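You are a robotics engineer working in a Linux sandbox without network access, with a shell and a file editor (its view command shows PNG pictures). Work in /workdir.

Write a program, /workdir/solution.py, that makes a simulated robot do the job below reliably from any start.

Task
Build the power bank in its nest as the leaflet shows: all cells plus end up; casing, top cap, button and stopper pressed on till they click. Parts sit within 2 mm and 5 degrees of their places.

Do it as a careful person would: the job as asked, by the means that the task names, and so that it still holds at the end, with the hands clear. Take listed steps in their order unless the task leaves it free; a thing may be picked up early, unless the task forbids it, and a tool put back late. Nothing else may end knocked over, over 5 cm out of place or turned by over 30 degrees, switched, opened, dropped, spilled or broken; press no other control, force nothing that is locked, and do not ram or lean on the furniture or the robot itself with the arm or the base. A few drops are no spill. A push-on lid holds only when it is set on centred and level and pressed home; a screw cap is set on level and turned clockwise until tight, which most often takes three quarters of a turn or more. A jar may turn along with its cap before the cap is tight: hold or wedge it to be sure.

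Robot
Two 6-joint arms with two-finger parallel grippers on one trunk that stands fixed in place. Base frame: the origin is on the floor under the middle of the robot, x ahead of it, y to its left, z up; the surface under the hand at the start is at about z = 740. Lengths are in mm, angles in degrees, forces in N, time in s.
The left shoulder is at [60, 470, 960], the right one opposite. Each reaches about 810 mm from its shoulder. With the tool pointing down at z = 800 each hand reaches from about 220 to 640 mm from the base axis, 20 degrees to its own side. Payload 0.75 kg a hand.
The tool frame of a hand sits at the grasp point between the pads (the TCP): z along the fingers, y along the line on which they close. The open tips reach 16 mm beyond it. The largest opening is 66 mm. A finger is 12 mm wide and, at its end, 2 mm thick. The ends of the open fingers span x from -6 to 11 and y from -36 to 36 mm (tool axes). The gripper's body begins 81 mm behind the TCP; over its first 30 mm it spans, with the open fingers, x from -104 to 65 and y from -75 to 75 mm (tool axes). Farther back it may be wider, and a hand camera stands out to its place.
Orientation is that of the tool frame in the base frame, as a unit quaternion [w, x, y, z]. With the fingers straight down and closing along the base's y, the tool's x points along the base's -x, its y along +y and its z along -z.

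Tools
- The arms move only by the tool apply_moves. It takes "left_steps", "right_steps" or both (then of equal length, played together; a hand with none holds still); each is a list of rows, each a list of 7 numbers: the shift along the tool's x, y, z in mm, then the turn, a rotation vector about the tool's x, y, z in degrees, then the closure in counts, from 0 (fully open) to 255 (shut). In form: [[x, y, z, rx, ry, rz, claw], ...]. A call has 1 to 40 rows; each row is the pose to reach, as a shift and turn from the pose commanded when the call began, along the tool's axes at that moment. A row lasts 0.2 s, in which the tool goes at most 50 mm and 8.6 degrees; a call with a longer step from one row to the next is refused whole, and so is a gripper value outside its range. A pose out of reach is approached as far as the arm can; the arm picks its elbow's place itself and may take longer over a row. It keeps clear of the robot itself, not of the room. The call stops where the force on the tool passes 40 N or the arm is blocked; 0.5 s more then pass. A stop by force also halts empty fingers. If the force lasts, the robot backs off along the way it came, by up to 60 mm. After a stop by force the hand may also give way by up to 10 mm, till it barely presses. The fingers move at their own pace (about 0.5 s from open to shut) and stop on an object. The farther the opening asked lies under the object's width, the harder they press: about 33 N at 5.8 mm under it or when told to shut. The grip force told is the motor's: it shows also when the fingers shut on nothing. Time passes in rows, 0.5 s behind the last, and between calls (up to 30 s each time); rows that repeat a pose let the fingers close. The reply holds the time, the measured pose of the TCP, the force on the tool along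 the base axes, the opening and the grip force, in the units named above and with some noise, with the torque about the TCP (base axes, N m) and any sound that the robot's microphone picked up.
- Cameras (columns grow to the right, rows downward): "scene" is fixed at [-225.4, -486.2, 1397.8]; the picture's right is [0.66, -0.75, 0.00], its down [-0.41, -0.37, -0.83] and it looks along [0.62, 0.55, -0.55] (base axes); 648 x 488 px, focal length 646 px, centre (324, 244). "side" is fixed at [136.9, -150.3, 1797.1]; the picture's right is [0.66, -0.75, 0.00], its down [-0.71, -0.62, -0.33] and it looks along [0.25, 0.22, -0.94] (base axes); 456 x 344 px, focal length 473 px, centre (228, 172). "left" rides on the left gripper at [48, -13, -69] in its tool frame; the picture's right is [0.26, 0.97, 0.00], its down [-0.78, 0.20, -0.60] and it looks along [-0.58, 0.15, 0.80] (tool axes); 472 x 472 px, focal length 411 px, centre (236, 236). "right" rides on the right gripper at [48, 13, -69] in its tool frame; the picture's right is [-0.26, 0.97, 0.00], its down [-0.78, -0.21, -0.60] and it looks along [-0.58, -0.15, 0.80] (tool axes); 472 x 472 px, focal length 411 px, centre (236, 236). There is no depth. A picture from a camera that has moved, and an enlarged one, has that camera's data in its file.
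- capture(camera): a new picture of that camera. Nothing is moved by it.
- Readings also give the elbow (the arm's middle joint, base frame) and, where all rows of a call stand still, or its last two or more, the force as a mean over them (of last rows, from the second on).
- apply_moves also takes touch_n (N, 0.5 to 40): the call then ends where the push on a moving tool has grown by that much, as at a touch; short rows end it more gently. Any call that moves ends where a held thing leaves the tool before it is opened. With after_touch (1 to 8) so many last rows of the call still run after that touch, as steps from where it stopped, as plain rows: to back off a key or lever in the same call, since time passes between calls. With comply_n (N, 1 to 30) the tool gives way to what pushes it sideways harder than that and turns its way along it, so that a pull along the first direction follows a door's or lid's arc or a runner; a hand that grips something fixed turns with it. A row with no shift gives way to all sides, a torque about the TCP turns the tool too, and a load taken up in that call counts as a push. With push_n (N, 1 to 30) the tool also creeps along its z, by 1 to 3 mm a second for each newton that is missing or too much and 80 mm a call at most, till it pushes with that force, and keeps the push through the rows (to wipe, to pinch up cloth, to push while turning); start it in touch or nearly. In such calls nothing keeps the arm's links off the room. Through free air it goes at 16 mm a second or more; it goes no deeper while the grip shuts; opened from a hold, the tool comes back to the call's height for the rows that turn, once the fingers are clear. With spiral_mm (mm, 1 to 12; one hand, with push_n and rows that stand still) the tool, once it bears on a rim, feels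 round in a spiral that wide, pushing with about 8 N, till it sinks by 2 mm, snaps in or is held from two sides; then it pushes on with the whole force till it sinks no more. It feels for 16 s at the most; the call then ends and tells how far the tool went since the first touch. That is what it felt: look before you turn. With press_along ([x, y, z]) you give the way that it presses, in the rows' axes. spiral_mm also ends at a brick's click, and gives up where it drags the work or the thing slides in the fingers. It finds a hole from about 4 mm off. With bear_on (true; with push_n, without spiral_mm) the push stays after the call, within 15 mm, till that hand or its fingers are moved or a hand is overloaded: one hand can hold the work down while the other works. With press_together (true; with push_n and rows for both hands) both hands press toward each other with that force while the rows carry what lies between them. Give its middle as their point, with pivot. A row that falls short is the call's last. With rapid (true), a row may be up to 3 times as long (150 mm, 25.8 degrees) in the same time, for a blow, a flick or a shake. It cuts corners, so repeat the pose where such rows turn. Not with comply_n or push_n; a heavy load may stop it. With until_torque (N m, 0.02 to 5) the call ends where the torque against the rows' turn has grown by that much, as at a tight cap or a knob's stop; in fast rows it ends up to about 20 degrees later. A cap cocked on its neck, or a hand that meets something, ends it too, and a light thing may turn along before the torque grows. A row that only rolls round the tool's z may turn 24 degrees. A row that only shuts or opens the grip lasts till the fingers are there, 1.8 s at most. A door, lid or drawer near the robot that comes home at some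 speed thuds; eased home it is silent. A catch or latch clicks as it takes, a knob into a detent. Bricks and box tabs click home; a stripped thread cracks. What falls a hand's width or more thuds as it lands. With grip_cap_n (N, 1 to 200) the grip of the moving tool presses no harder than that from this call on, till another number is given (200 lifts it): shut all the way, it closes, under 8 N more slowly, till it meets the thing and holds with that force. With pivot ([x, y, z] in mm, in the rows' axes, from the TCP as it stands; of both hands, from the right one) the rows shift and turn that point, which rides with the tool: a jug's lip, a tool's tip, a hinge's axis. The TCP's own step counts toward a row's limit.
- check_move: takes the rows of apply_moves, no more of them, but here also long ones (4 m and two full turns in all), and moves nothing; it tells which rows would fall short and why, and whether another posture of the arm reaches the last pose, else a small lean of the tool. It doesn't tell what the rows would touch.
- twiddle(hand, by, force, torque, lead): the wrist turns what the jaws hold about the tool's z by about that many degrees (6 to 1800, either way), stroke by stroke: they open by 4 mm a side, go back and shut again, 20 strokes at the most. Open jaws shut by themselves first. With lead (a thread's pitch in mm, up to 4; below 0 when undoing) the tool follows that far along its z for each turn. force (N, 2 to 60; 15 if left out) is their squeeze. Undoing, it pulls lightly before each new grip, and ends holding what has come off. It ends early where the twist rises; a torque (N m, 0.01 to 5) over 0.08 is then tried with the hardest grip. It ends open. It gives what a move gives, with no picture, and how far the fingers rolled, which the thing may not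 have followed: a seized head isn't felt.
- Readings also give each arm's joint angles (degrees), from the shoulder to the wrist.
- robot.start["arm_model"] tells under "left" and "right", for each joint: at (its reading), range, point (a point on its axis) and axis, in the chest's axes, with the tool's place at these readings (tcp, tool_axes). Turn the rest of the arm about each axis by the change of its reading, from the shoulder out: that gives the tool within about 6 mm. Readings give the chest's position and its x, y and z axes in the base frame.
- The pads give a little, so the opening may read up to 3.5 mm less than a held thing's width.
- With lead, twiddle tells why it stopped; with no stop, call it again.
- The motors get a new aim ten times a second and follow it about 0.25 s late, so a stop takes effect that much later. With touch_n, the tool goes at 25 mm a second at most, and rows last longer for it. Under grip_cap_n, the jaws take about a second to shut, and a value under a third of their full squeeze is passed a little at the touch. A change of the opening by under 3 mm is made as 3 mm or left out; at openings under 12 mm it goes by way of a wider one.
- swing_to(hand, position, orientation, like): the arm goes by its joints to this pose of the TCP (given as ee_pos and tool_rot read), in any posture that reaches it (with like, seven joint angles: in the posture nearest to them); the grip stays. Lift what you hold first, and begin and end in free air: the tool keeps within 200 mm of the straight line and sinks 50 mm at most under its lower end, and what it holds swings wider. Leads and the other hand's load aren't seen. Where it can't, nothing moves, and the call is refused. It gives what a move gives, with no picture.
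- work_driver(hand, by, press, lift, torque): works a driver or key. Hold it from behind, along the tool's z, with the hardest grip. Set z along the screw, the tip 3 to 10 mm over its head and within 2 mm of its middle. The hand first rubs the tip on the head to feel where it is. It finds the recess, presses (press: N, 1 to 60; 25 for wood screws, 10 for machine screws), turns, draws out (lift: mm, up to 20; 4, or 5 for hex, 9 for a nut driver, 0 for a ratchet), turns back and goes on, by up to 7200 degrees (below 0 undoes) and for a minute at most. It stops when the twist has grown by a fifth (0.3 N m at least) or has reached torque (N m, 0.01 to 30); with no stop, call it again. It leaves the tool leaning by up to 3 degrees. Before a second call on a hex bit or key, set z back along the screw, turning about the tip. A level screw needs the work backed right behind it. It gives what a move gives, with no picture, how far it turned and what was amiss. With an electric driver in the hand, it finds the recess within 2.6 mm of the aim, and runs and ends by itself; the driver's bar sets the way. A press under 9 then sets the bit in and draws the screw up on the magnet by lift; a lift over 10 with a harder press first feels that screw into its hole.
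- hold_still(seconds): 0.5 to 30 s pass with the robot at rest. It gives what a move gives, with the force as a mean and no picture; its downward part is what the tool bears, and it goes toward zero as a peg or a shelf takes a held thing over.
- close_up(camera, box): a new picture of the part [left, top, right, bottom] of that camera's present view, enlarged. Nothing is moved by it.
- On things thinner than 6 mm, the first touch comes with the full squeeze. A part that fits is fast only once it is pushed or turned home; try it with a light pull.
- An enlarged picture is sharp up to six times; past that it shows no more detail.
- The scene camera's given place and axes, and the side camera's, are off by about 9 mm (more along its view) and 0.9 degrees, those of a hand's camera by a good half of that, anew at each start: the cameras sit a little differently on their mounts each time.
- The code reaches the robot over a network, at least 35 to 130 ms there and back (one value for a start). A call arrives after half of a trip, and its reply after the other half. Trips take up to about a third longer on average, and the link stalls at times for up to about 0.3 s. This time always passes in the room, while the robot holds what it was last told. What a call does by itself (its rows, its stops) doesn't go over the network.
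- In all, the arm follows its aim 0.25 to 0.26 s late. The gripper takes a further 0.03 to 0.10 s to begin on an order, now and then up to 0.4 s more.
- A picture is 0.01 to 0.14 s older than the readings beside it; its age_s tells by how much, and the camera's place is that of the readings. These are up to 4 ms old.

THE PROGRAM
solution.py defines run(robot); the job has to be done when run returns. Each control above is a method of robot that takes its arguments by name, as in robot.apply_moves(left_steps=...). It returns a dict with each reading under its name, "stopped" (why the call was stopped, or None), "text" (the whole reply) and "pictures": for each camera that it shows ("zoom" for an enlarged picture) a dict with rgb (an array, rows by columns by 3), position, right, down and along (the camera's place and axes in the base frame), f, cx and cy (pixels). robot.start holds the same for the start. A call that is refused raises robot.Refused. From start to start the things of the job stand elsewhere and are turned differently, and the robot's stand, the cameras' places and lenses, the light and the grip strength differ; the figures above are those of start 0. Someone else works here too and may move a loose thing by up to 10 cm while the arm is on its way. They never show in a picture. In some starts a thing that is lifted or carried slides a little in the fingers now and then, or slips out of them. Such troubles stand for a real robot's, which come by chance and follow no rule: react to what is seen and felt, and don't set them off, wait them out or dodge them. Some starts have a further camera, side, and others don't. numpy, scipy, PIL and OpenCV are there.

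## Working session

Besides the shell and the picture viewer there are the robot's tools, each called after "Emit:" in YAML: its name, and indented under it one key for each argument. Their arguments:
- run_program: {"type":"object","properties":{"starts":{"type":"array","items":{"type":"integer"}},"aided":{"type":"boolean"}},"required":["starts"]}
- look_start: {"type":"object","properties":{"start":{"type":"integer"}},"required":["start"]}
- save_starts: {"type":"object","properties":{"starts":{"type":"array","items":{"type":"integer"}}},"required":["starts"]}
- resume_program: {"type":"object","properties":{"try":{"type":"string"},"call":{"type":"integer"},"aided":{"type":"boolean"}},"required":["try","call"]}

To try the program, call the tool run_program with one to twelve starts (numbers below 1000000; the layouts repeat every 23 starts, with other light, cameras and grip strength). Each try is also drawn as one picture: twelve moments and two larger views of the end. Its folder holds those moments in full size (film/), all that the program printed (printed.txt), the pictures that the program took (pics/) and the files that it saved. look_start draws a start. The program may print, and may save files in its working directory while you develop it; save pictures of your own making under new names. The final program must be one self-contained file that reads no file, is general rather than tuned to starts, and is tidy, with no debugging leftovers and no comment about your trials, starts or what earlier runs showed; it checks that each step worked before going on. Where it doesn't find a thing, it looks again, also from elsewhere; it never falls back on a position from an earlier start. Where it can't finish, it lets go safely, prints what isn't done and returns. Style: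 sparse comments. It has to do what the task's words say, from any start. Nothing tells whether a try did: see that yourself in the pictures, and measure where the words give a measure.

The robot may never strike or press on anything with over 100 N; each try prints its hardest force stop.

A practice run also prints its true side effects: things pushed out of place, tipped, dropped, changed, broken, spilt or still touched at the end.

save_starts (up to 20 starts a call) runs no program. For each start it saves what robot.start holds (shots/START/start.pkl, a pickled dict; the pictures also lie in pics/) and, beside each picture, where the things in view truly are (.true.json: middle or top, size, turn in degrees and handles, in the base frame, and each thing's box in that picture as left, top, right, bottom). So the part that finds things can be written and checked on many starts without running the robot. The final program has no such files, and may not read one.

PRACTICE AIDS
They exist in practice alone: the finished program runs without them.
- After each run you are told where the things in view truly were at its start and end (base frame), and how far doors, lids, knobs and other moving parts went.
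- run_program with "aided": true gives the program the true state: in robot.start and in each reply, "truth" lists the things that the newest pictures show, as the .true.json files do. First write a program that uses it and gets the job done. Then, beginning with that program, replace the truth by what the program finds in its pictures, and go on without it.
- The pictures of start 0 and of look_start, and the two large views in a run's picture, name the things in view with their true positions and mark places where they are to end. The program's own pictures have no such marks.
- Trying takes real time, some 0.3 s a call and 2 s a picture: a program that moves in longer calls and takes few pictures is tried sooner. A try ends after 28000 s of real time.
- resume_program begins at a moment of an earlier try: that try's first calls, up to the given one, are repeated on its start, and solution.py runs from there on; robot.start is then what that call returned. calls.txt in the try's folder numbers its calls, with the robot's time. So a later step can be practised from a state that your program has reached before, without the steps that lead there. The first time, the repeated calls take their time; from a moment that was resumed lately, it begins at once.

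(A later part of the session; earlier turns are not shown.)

```bash
cd /workdir; wc -l src/*.py dev/*.py; cat src/a_head.py src/b_mesh.py src/c_parts.py
```

```text
   106 src/a_head.py
    89 src/b_mesh.py
   143 src/c_parts.py
   210 src/d_vision.py
    38 src/e_kin.py
   116 src/f_arm.py
    79 src/g_calib.py
   335 src/h_find.py
   251 src/i_plan.py
   175 src/j_rig.py
   296 src/k_job.py
   660 src/l_work.py
    67 dev/base0.py
    80 dev/bundle.py
    10 dev/crop.py
    25 dev/dry.py
    16 dev/fing.py
     8 dev/fits.py
     6 dev/guard.py
   104 dev/hooks.py
    13 dev/lay.py
     8 dev/lay2.py
    96 dev/lib.py
    80 dev/models.py
    13 dev/mont.py
    21 dev/rect.py
    13 dev/show.py
    57 dev/sim.py
     8 dev/st.py
    12 dev/stock.py
    13 dev/t1.py
     7 dev/t10.py
     9 dev/t11.py
     4 dev/t12.py
    13 dev/t13.py
    28 dev/t14.py
     8 dev/t15.py
    12 dev/t16.py
     4 dev/t17.py
     8 dev/t18.py
    13 dev/t19.py
    18 dev/t2.py
    26 dev/t20.py
    23 dev/t21.py
    12 dev/t22.py
    12 dev/t23.py
    19 dev/t24.py
    12 dev/t25.py
    11 dev/t26.py
    29 dev/t27.py
    11 dev/t28.py
     4 dev/t29.py
     6 dev/t3.py
    15 dev/t30.py
    21 dev/t31.py
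    24 dev/t32.py
    10 dev/t33.py
     8 dev/t34.py
     6 dev/t35.py
    13 dev/t36.py
    16 dev/t37.py
    19 dev/t38.py
    11 dev/t39.py
     9 dev/t4.py
    17 dev/t40.py
    15 dev/t41.py
     9 dev/t42.py
    14 dev/t43.py
    13 dev/t44.py
     9 dev/t45.py
     8 dev/t5.py
    18 dev/t6.py
    34 dev/t7.py
     8 dev/t8.py
    16 dev/t8b.py
    11 dev/t8c.py
     7 dev/t9.py
     9 dev/v.py
     9 dev/v2.py
    14 dev/why.py
    19 dev/why2.py
    68 dev/x10.py
    45 dev/x11.py
    10 dev/x12.py
    17 dev/x13.py
    17 dev/x14.py
    21 dev/x15.py
    24 dev/x20.py
    44 dev/x5.py
    31 dev/x6.py
    35 dev/x7.py
    31 dev/x8.py
    30 dev/x9.py
    16 dev/xlib.py
  4208 total
"""Builds the power bank in its nest with two arms, guided by the hand cameras.

Lengths are in mm, angles in degrees unless named otherwise; poses are 4x4 matrices.
"""
import collections
import contextlib
import functools
import itertools

import cv2
import numpy as np
from scipy.spatial.transform import Rotation

cv2.setNumThreads(1)

TABLE = 740.0
EX, EY, EZ = np.eye(3)
DOWN = np.diag([-1.0, 1.0, -1.0])


class Trouble(Exception):
    """A step that did not work out."""


class Lost(Trouble):
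    """A thing is not where it was thought to be."""


# ---------------------------------------------------------------- geometry

def norm(v):
    return np.linalg.norm(v, axis=-1)


def unit(v):
    v = np.asarray(v, float)
    return v / np.maximum(norm(v), 1e-12)[..., None]


def rot(v):
    return Rotation.from_rotvec(np.array(v, float), degrees=True).as_matrix()


def rotvec(R):
    return Rotation.from_matrix(R).as_rotvec(degrees=True)


def about(axis, degrees):
    a = np.radians(degrees)
    i, j = (axis + 1) % 3, (axis + 2) % 3
    R = np.zeros(np.shape(a) + (3, 3))
    R[..., axis, axis] = 1
    R[..., i, i] = R[..., j, j] = np.cos(a)
    R[..., j, i], R[..., i, j] = np.sin(a), -np.sin(a)
    return R


def angle(a, b):
    return np.degrees(np.arccos(np.clip(np.sum(unit(a) * unit(b), -1), -1, 1)))


def turn_onto(a, b):
    """The smallest rotation that takes direction a to direction b."""
    axis = np.cross(a, b)
    if norm(axis) < 1e-9:
        axis = np.cross(a, EX if abs(unit(a)[0]) < 0.9 else EY)
    return rot(unit(axis) * angle(a, b))


def pose(p=(0, 0, 0), R=np.eye(3)):
    p, R = np.asarray(p, float), np.asarray(R, float)
    T = np.zeros(np.broadcast_shapes(p.shape[:-1], R.shape[:-2]) + (4, 4))
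    T[..., :3, :3], T[..., :3, 3], T[..., 3, 3] = R, p, 1
    return T


def inv(T):
    Rt = np.swapaxes(T[..., :3, :3], -1, -2)
    return pose(-(Rt @ T[..., :3, 3:])[..., 0], Rt)


def apply(T, X):
    return np.asarray(X, float) @ np.swapaxes(T[..., :3, :3], -1, -2) + (T[:3, 3] if T.ndim == 2 else T[..., None, :3, 3])


def shifted(T, d):
    return pose(T[..., :3, 3] + np.asarray(d, float), T[..., :3, :3])


def nudged(T, d):
    """T shifted by d[:3] and turned about its own origin by d[3:], both in base axes."""
    return pose(T[:3, 3] + d[:3], rot(d[3:]) @ T[:3, :3])


def gap(A, B):
    """The nudge that takes B to A."""
    return np.r_[A[:3, 3] - B[:3, 3], rotvec(A[:3, :3] @ B[:3, :3].T)]


def spread(shift, turn, axes=np.eye(3)):
    """Covariance of a nudge from its standard deviations along the given axes."""
    C = np.zeros((6, 6))
    C[:3, :3] = axes @ np.diag(np.square(shift) * np.ones(3)) @ axes.T
    C[3:, 3:] = axes @ np.diag(np.square(turn) * np.ones(3)) @ axes.T
    return C


# ---------------------------------------------------------------- shapes

PAINT = {
    'black': (45, 45, 48), 'hole': (30, 30, 31), 'base': (55, 57, 64), 'white': (175, 175, 165),
    'silver': (170, 172, 175), 'grey': (118, 122, 126), 'ink': (60, 62, 66), 'table': (85, 122, 148),
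    'green': (30, 115, 55), 'pcb': (34, 96, 58), 'yellow': (170, 128, 22), 'orange': (180, 88, 30),
    'red': (155, 42, 38), 'blue': (30, 58, 122), 'purple': (92, 42, 128), 'finger': (30, 30, 31),
}
TONES = np.array(list(PAINT.values()), float)


def outline(length, width, z, radius=0.0, x=0.0, y=0.0, steps=4):
    """A level loop: a rectangle, its corners rounded if a radius is given."""
    points = []
    for k, (sx, sy) in enumerate(((1, 1), (-1, 1), (-1, -1), (1, -1))):
        for a in np.radians(90 * k + (np.linspace(0, 90, steps + 1) if radius else np.zeros(1))):
            points.append((x + sx * (length / 2 - radius) + radius * np.cos(a),
                           y + sy * (width / 2 - radius) + radius * np.sin(a), z))
    return np.array(points)


def circle(diameter, z, x=0.0, y=0.0, n=24):
    a = np.arange(n) * 2 * np.pi / n
    return np.c_[x + diameter / 2 * np.cos(a), y + diameter / 2 * np.sin(a), np.full(n, z)]


def square_round(x0, x1, width, z, x, n=24):
    """A rectangle as a loop that pairs point for point with a circle about x."""
    d = circle(2, 0, n=n)[:, :2]
    d /= np.abs(d).max(1, keepdims=True)
    return np.c_[x + d[:, 0] * np.where(d[:, 0] > 0, x1 - x, x - x0), d[:, 1] * width / 2, np.full(n, z)]


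def patch(loop, paint):
    return [(loop[0], loop[i], loop[i + 1], paint) for i in range(1, len(loop) - 1)]


def loft(loops, paint, ends=True):
    """Skin over loops that run up the outside and down the inside; paint is one name or one per band."""
    paints = [paint] * (len(loops) + 1) if isinstance(paint, str) else paint
    faces = patch(loops[0][::-1], paints[0]) + patch(loops[-1], paints[-1]) if ends else []
    for a, b, colour in zip(loops, loops[1:], paints[1:]):
        for i in range(len(a)):
            faces += [(a[i - 1], a[i], b[i], colour), (a[i - 1], b[i], b[i - 1], colour)]
    return faces


def block(length, width, z0, z1, paint, x=0.0, y=0.0, radius=0.0):
    return loft([outline(length, width, z, radius, x, y) for z in (z0, z1)], paint)


class Mesh:
    """Painted triangles and the edges between them that can show in a picture."""

    def __init__(self, faces):
        tri = np.array([f[:3] for f in faces])
        normal = np.cross(tri[:, 1] - tri[:, 0], tri[:, 2] - tri[:, 0])
        keep = norm(normal) > 1e-9
        self.tri, self.normal = tri[keep], unit(normal[keep])
        self.paint = np.array([list(PAINT).index(f[3]) for f in faces])[keep]
        self.lo, self.hi = self.tri.min((0, 1)), self.tri.max((0, 1))
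        keys = [[tuple(v) for v in t] for t in np.round(self.tri, 3).tolist()]
        sides = {}
        for i, t in enumerate(keys):
            for k in range(3):
                sides.setdefault(tuple(sorted((t[k - 1], t[k]))), []).append((i, k))
        edges = []
        for users in sides.values():
            (i, k), j = users[0], users[-1][0]
            cos = self.normal[i] @ self.normal[j]
            alike = i != j and self.paint[i] == self.paint[j]
            if not (alike and cos > 0.9999):
                edges.append((i, j, k, not (alike and cos > 0.85)))
        i, j, k, sharp = np.array(edges).T
        self.ends = np.stack([self.tri[i, k - 1], self.tri[i, k]], 1)
        self.beside, self.sharp = np.c_[i, j], sharp > 0

    def skin(self):
        """Points all over the surface, close enough to leave no gap in a height map."""
        points = []
        for tri in self.tri:
            a, b, c = np.roll(tri, -np.argmin(norm(np.roll(tri, -1, 0) - np.roll(tri, -2, 0))), 0)
            s = np.linspace(0, 1, int(max(norm(b - a), norm(c - a)) / 1.2) + 2)[:, None, None]
            t = np.linspace(0, 1, int(norm(c - b) / 1.2) + 2)[:, None]
            points.append((a + s * (b - a + t * (c - b))).reshape(-1, 3))
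        points = np.concatenate(points)
        return points[np.unique(np.floor(points / 0.9) @ (1, 2 ** 12, 2 ** 24), return_index=True)[1]]

# ---------------------------------------------------------------- the parts
# Each part's origin is the middle of its underside, with x along its length.

CORNERS = list(itertools.product((-1, 1), repeat=2))
PITCH = 20.45


def nest_shape():
    faces = block(155.5, 63.5, -10, -4, 'base', radius=5) + block(117.4, 38.8, -4, 0, 'white')
    for sx, sy in CORNERS:
        faces += loft([circle(7.1, z, sx * 71, sy * 25, 16) for z in (-4, -3.3)], 'silver')
        faces += block(17.1, 3, 0, 8.7, 'white', sx * 50.15, sy * 17.9) + block(3, 15.4, 0, 8.7, 'white', sx * 57.2, sy * 8.7)
    for sx, paint in ((1, 'green'), (-1, 'yellow')):
        faces += patch(outline(44.3, 8.3, -3.9, 0, sx * 30, -25.9), paint)
    return faces


def bottom_shape():
    return loft([outline(*loop) for loop in (
        (109, 27.6, 0, 3), (110, 28.6, 0.5, 3.5), (110, 28.6, 4, 3.5), (106.8, 25, 4, 1.5), (106.8, 25, 11, 1.5),
        (104.4, 22.6, 11, 0.1), (104.4, 22.6, 4, 0.1))], 'black')


def green_shape():
    faces = block(103.45, 21.66, 0, 1.6, 'pcb')
    for k in range(-2, 3):
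        faces += loft([circle(12.9, z, k * PITCH) for z in (1.6, 2.4)], 'silver')
    return faces


def bored(length, width, height, bore, paint):
    faces = loft([outline(length, width, z) for z in (0, height)], paint, ends=False)
    for k in range(-2, 3):
        x = k * PITCH
        x0, x1 = -length / 2 if k == -2 else x - PITCH / 2, length / 2 if k == 2 else x + PITCH / 2
        faces += loft([square_round(x0, x1, width, height, x), circle(bore, height, x), circle(bore, 0, x),
                       square_round(x0, x1, width, 0, x)], paint, ends=False)
    return faces


def cell_shape():
    body = loft([circle(d, z, n=32) for d, z in ((15, 0), (18, 1.5), (18, 62.9), (15, 64.4))], 'purple')
    return (body + patch(circle(14, -0.05)[::-1], 'silver') + patch(circle(14.95, 64.45), 'white')
            + loft([circle(7.9, z) for z in (64.4, 65)], 'silver'))


def orange_shape():
    faces = bored(103.2, 21.7, 8.85, 19.6, 'orange')
    faces += loft([outline(*loop) for loop in ((103.2, 21.7, 8.85), (103.2, 21.7, 10.25), (96.9, 11.6, 10.25),
                                               (96.9, 11.6, 8.85), (103.2, 21.7, 8.85))], 'orange', ends=False)
    for sx, sy in CORNERS:
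        faces += block(7.5, 1.1, 10.25, 15, 'orange', sx * 47.85, sy * 10.3)
        faces += block(1.1, 7.2, 10.25, 15, 'orange', sx * 51.05, sy * 7.25)
    return faces


def board_shape():
    return (block(99.6, 18.3, 0, 1.3, 'blue') + block(13.8, 6.35, 1.3, 10.7, 'silver', -28)
            + patch(outline(12, 4.55, 10.75, 0, -28), 'hole') + block(9, 3.8, 1.3, 10.6, 'silver', -2, radius=1.85)
            + block(10, 10, 1.3, 6.2, 'ink', 13, radius=2) + block(6, 6, 1.3, 5, 'silver', 32)
            + loft([circle(3.5, z, 32, n=12) for z in (5, 11)], 'hole'))


def casing_shape():
    loops = [outline(110, 28.4, z, 2, steps=2) for z in (0, 82)] + [outline(107.85, 26.25, z, 0.9, steps=2) for z in (82, 0)]
    return loft(loops + loops[:1], 'grey', ends=False)


def top_shape():
    faces = loft([outline(*loop) for loop in ((106.9, 24.9, 0, 1.5), (106.9, 24.9, 5.2, 1.5), (110.5, 29, 5.2, 3.5),
                                              (110.5, 29, 9.5, 3.5), (109.5, 28, 10, 3))], 'black')
    for x, length, width, radius in ((-28, 14.7, 7.4, 1), (32, 8.75, 8.75, 1), (-2, 10.8, 5.1, 2.5)):
        faces += loft([outline(length, width, 10.05, radius, x),
                       outline(length - 2.8, width - 2.8, 10.05, max(radius - 1.4, 0.05), x)], 'silver', ends=False)
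    for x in (9, 13, 17, 21):
        faces += patch(circle(2, 10.05, x, n=8), 'silver')
    return faces


def button_shape():
    return loft([circle(d, z) for d, z in ((3.2, 0), (5.75, 1.3), (5.75, 4.85), (11.8, 4.85), (12.8, 5.35), (12.8, 11.5),
                                           (11.8, 12))], 'green')


def stopper_shape():
    return (loft([outline(9.2, 1.7, 0), outline(11.8, 4.3, 1.3), outline(11.8, 4.3, 5.2)], 'yellow')
            + loft([outline(*loop) for loop in ((16.1, 9.1, 5.2, 2.5), (17.1, 10.1, 5.7, 3), (17.1, 10.1, 11.5, 3),
                                                (16.1, 9.1, 12, 2.5))], 'yellow'))


def cell_mat_shape():
    faces = block(205, 290, 0, 6, 'white', radius=6)
    for k in range(-2, 3):
        faces += loft([outline(size, size, z, 0, 40 * k, 122) for size, z in ((26, 6), (26, 20), (21, 20), (21, 6))], 'white')
    return faces + block(20, 13, 6, 11, 'white', -35, -114) + block(13, 13, 6, 11, 'white', 35, -114)


def leaflet_shape():
    return loft([outline(440, 193, 0, 0, 0, 86.5), outline(440, 10, 265, 0, 0, 130)], 'white')


# Cuts through a finger in the tool frame: z, the span in x, and its inner and outer face from the pad.
FINGER_SECTIONS = np.array([(-57, -17, 24, 6, 25), (-50, -25, 32, 5.6, 25), (-40, -24, 32, 4.8, 24.5),
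                            (-33, -19.5, 24, 4.2, 23), (-27, -16.4, 18, 3.7, 21), (16, -1.5, 8.6, 0, 1.2)])


def finger_shape(side):
    return loft([outline(x1 - x0, outer - inner, z, 0, (x0 + x1) / 2, side * (outer + inner) / 2)
                 for z, x0, x1, inner, outer in FINGER_SECTIONS], 'finger')


SHAPES = {name: Mesh(faces) for name, faces in {
    'nest': nest_shape(), 'bottom cap': bottom_shape(), 'green plate': green_shape(),
    'black holder': bored(103.4, 21.7, 12, 20, 'black'), 'cell': cell_shape(), 'orange holder': orange_shape(),
    'red plate': block(99.35, 18, 0, 1.6, 'red') + patch(outline(90, 5.3, 1.7), 'silver'), 'board': board_shape(),
    'casing': casing_shape(), 'top cap': top_shape(), 'stopper': stopper_shape(), 'button': button_shape(),
    'cell mat': cell_mat_shape(), 'narrow mat': block(150, 290, 0, 6, 'white', radius=6), 'leaflet': leaflet_shape(),
    'box': block(154, 110, 0, 95, 'white', 0, 45), 'riser': block(84, 8, -7, -0.5, 'white'),
}.items()}
FINGERS = {side: Mesh(finger_shape(side)) for side in (-1, 1)}

UPRIGHT, OVER, ON_SIDE = np.eye(3), about(0, 180), about(0, 90)
HALF_TURN = about(2, 180)


class Kind:
    """A kind of part: its colour, the ways it can lie (with how likely each is), and what turns leave it the same."""

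    def __init__(self, colour, rests=(), twins=(HALF_TURN,), count=1, is_round=False):
        self.colour, self.rests, self.count, self.is_round = colour, [(UPRIGHT, 1.0), *rests], count, is_round
        self.twins = [UPRIGHT, *twins]


KINDS = {
    'bottom cap': Kind('black'), 'green plate': Kind('green'), 'black holder': Kind('black'),
    'cell': Kind('purple', [(ON_SIDE, 1.0), (about(0, 45), 0.9)], (), 5, True),
    'orange holder': Kind('orange'), 'red plate': Kind('red'), 'board': Kind('blue', twins=()),
    'casing': Kind('grey', [(ON_SIDE, 1.0)], (HALF_TURN, OVER, OVER @ HALF_TURN)), 'top cap': Kind('black', twins=()),
    'stopper': Kind('yellow', [(OVER, 1.0), (ON_SIDE, 0.95), (about(0, 62), 0.95)]),
    'button': Kind('green', [(OVER, 1.0), (ON_SIDE, 0.95), (about(0, 55), 0.95)], (), 1, True),
}
PLATES, SMALL = ('green plate', 'red plate', 'board'), ('button', 'stopper')
```

```bash
cd /workdir; cat src/d_vision.py
```

```text
# ---------------------------------------------------------------- fitting shapes to pictures

class View:
    """A picture with its camera's pose T (axes: right, down, along)."""

    def __init__(self, picture):
        self.rgb = np.asarray(picture['rgb'])[..., :3]
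        self.f, self.centre = picture['f'], np.array([picture['cx'], picture['cy']], float)
        axes = np.c_[picture['right'], picture['down'], picture['along']]
        self.T = pose(picture['position'], Rotation.from_matrix(axes).as_matrix())
        self.size = np.array(self.rgb.shape[1::-1])
        self.soft = cv2.GaussianBlur(self.rgb.astype(np.float32), (0, 0), 0.7)

    def pixels(self, Xc):
        return self.centre + self.f * Xc[..., :2] / np.maximum(Xc[..., 2:], 1e-3)

    def project(self, X):
        return self.pixels(apply(inv(self.T), X))

    def rays(self, u):
        d = (np.asarray(u, float) - self.centre) / self.f
        return np.concatenate([d, np.ones(d.shape[:-1] + (1,))], -1)

    def on_plane(self, u, z):
        d = self.rays(u) @ self.T[:3, :3].T
        return self.T[:3, 3] + d * ((z - self.T[2, 3]) / np.minimum(d[..., 2], -1e-3))[..., None]

    def inside(self, u, margin=0):
        return np.all((u >= margin) & (u <= self.size - margin), -1)

    def sample(self, u):
        u = (u - 0.5).astype(np.float32)
        return cv2.remap(self.soft, u[..., 0], u[..., 1], cv2.INTER_LINEAR, borderMode=cv2.BORDER_REPLICATE)


def cast(view, bodies, u):
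    """For each pixel the depth, body number and colour of the first (mesh, pose) hit."""
    depth, owner, colour = np.full(len(u), np.inf), np.full(len(u), -1), np.zeros((len(u), 3))
    rays, x, y = view.rays(u), u[:, 0].astype(np.float32), u[:, 1].astype(np.float32)
    for number, (mesh, T) in enumerate(bodies):
        M = inv(view.T) @ T
        corners = apply(M, list(itertools.product(*zip(mesh.lo, mesh.hi))))
        if corners[:, 2].max() < 5:
            continue
        near = np.arange(len(u))
        if corners[:, 2].min() > 5:
            box = view.pixels(corners)
            near = np.flatnonzero(np.all((u >= box.min(0)) & (u <= box.max(0)), 1))
            if not len(near):
                continue
        tri, normal = apply(M, mesh.tri), mesh.normal @ M[:3, :3].T
        offset = np.sum(normal * tri[:, 0], 1)
        front = np.flatnonzero((offset < 0) & (tri[:, :, 2].max(1) > 5))
        tri = tri[front]
        px = view.pixels(tri).astype(np.float32)
        lo, hi = px.min(1), px.max(1)
        cut = tri[:, :, 2].min(1) < 5
        lo[cut], hi[cut] = -1e6, 1e6
        xs, ys = x[near, None], y[near, None]
        p, t = np.nonzero((xs >= lo[:, 0]) & (xs <= hi[:, 0]) & (ys >= lo[:, 1]) & (ys <= hi[:, 1]))
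        p = near[p]
        walls = np.cross(tri, np.roll(tri, -1, 1))
        hit = np.all(np.einsum('nkj,nj->nk', walls[t], rays[p]) <= 0, 1)
        p, t = p[hit], front[t[hit]]
        z = offset[t] / np.minimum(np.sum(normal[t] * rays[p], 1), -1e-9)
        order = np.argsort(-z)
        order = order[z[order] < depth[p[order]]]
        p, t = p[order], t[order]
        depth[p], owner[p] = z[order], number
        colour[p] = TONES[mesh.paint[t]] * (0.55 + 0.45 * np.clip(mesh.normal[t] @ T[2, :3], -0.3, 1))[:, None]
    return depth, owner, colour


def tone(colour):
    return np.log(np.asarray(colour) + 10.0)


def visible_edges(view, bodies, others, count):
    """About count points on the edges of the bodies that should show, with the step in tone across each."""
    pieces = []
    for mesh, T in bodies:
        eye = apply(inv(T), view.T[:3, 3])
        facing = (np.sum(mesh.normal * (eye - mesh.tri[:, 0]), 1) > 0)[mesh.beside]
        pieces.append(apply(T, mesh.ends[np.where(mesh.sharp, facing.any(1), facing.sum(1) == 1)]))
    ends = np.concatenate(pieces)
    cam = apply(inv(view.T), ends)
    length = norm(np.diff(view.pixels(cam), axis=1)[:, 0])
    length = np.where(cam[:, :, 2].min(1) > 10, np.minimum(length, 1000), 0)
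    total = np.cumsum(length)
    pitch = np.clip(total[-1] / count / 2, 2.5, 14)
    s = np.arange(pitch / 2, total[-1], pitch)
    index = np.searchsorted(total, s)
    t = ((total[index] - s) / length[index])[:, None]
    a, b = cam[index, 0], cam[index, 1]
    Xc = a + t * (b - a)
    u = view.pixels(Xc)
    along = unit(view.pixels(b) - view.pixels(a))
    seen = view.inside(u, 4)
    Xc, u, n = Xc[seen], u[seen], along[seen, ::-1] * (1, -1)
    hits = cast(view, bodies + others, np.r_[u - 1.2 * n, u + 1.2 * n])
    depth, owner, colour = (h.reshape(2, len(u), *h.shape[1:]) for h in hits)
    slack = 1.0 + 6 * Xc[:, 2] / view.f
    own = (owner >= 0) & (owner < len(bodies)) & (np.abs(depth - Xc[:, 2]) < slack)
    keep = own.any(0) & (depth > Xc[:, 2] - slack).all(0)
    # What lies beyond an outline may be the table or something white.
    steps = np.stack([np.diff(tone(np.where(owner[..., None] < 0, PAINT[ground], colour)), axis=0)[0]
                      for ground in ('table', 'white')], 1)
    keep &= norm(steps).max(1) > 0.22
    return apply(view.T, Xc[keep]), u[keep], n[keep], steps[keep]


def hue(step):
    return step - step.mean(-1, keepdims=True)


def likeness(change, steps, noise, least=0.0):
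    size, expected = norm(change)[..., None], norm(steps)[:, None]
    cos = (change @ np.swapaxes(unit(steps), 1, 2)) / (size + 1e-6)
    strength = np.clip(size / np.clip(0.6 * expected, 3 * noise, 10 * noise), 0, 1) * (size > noise) * (expected > least)
    return (np.clip((cos - 0.45) / 0.4, 0, 1) * strength).max(-1)


def edge_candidates(view, u, n, steps, reach, most=4):
    """Offsets along n at which the picture shows a step like the expected one, and how well it does."""
    t = np.arange(-reach - 2, reach + 3)
    line = u[:, None] + t[None, :, None] * n[:, None]
    side = (n[:, ::-1] * (1.5, -1.5))[:, None]
    c = (view.sample(line) + view.sample(line + side) + view.sample(line - side)) / 3
    slope = norm(c[:, 2:] - c[:, :-2])
    left, mid, right = slope[:, :-2], slope[:, 1:-1], slope[:, 2:]
    logs = tone(c)
    change = logs[:, 4:] - logs[:, :-4]
    score = np.maximum(likeness(change, steps, 0.07), likeness(hue(change), hue(steps), 0.05, 0.17))
    score *= (mid >= left) & (mid > right) & (mid > 2.0) & view.inside(line[:, 2:-2], 2)
    offset = t[2:-2] + 0.5 * (left - right) / np.minimum(left - 2 * mid + right, -1e-6)
    best = np.argsort(-score * (1 - 0.3 * (t[2:-2] / reach) ** 2), 1)[:, :most]
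    score = np.take_along_axis(score, best, 1)
    return np.where(score > 0, np.take_along_axis(offset, best, 1), 0), score


def edge_jacobian(view, X, n, origin):
    Xc = apply(inv(view.T), X)
    g = np.c_[n, -np.sum(n * Xc[:, :2], 1) / Xc[:, 2]] * (view.f / Xc[:, 2:]) @ view.T[:3, :3].T
    return np.c_[g, np.cross(X - origin, g) * np.pi / 180]


SCATTER = np.random.default_rng(0).normal(size=(800, 6))
EDGE_WEIGHT = 0.5


class Fit:
    """The pose T at which a rigid group of (mesh, pose in the group) best matches the views.

    cov is the covariance of the guess; others are (mesh, pose) that may hide the group.
    score is the share of expected edge points found, info what the pictures alone tell about T.
    """

    def __init__(self, views, group, guess, cov, others=(), count=300, rounds=4):
        self.T, self.score, self.points, self.info = guess, 0.0, 0, np.zeros((6, 6))
        prior, search = np.linalg.inv(cov), cov
        for _ in range(rounds):
            bodies = [(mesh, self.T @ local) for mesh, local in group]
            rows = []
            for view in views:
                X, u, n, steps = visible_edges(view, bodies, [*others, *view.fingers()], count)
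                if len(X):
                    J = edge_jacobian(view, X, n, self.T[:3, 3])
                    sigma = np.percentile(np.sqrt(np.sum(J @ search * J, 1)), 90)
                    reach = int(np.clip(2.5 * sigma + 2, 4, 45))
                    rows.append((J, *edge_candidates(view, u, n, steps, reach), np.full(len(J), reach)))
            if sum(len(r[0]) for r in rows) < 12:
                self.score, self.points = 0.0, 0
                return
            J, offset, score, reach = (np.concatenate(x) for x in zip(*rows))
            step = self.settle(J, offset, score, reach.max(), search, prior, gap(self.T, guess))
            self.T = nudged(self.T, step)
            motion = np.abs(J @ step).max()
            if motion < 1.0:
                break
            search = np.linalg.inv(prior + J.T @ J / len(J) / min(0.4 * motion + 0.7, 6) ** 2)

    def settle(self, J, offset, score, reach, search, prior, past):
        # Edges of a rare direction, such as a long part's ends, get as much say as all the others.
        leverage = np.sum(J @ np.linalg.inv(J.T @ J + np.linalg.inv(search) * len(J) / 4) * J, 1)
        say = leverage / leverage.sum() / 2 + 0.5 / len(J)
        d = np.zeros((1, 6))
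        width = max(reach / 6, 1.2)
        if reach > 5:
            some = np.unique(np.searchsorted(np.cumsum(say), (np.arange(160) + 0.5) / 160))
            t = np.arange(-reach - 1, reach + 2)
            root = np.linalg.cholesky(search).T
            for sigma, scale, kept in ((width, 1.2, 20), (max(width / 2, 1.0), 0.4, 8)):
                table = (score[some, None] * np.exp(-0.5 * ((t[:, None] - offset[some, None]) / sigma) ** 2)).max(-1)
                table[:, [0, -1]] = 0
                tries = np.r_[d, np.resize(d, SCATTER.shape) + SCATTER @ root * scale]
                at = np.clip(np.rint(tries @ J[some].T).astype(int) + reach + 1, 0, len(t) - 1)
                d = tries[np.argsort(-table[np.arange(len(table)), at].sum(1))[:kept]]
            d = np.r_[d, np.zeros((1, 6))]
        for sigma in np.r_[np.geomspace(max(0.7 * width, 1.3), 0.7, 4 if reach <= 5 else 7), 0.6, 0.6]:
            r = offset - (d @ J.T)[..., None]
            w = score * np.exp(-0.5 * (r / sigma) ** 2)
            found = w.max(-1)
            w *= EDGE_WEIGHT * min(1, 1 / sigma) / (w.sum(-1, keepdims=True) + 0.25)
            H = J.T @ (w.sum(-1)[..., None] * J)
            d = d + np.linalg.solve(H + prior, ((w * r).sum(-1) @ J - (past + d) @ prior)[..., None])[..., 0]
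        best = np.argmax(found @ say * min(len(J), 80) - 0.5 * np.sum((past + d) @ prior * (past + d), 1))
        self.score, self.points, self.info = found[best] @ say, len(J), H[best]
        return d[best]
```

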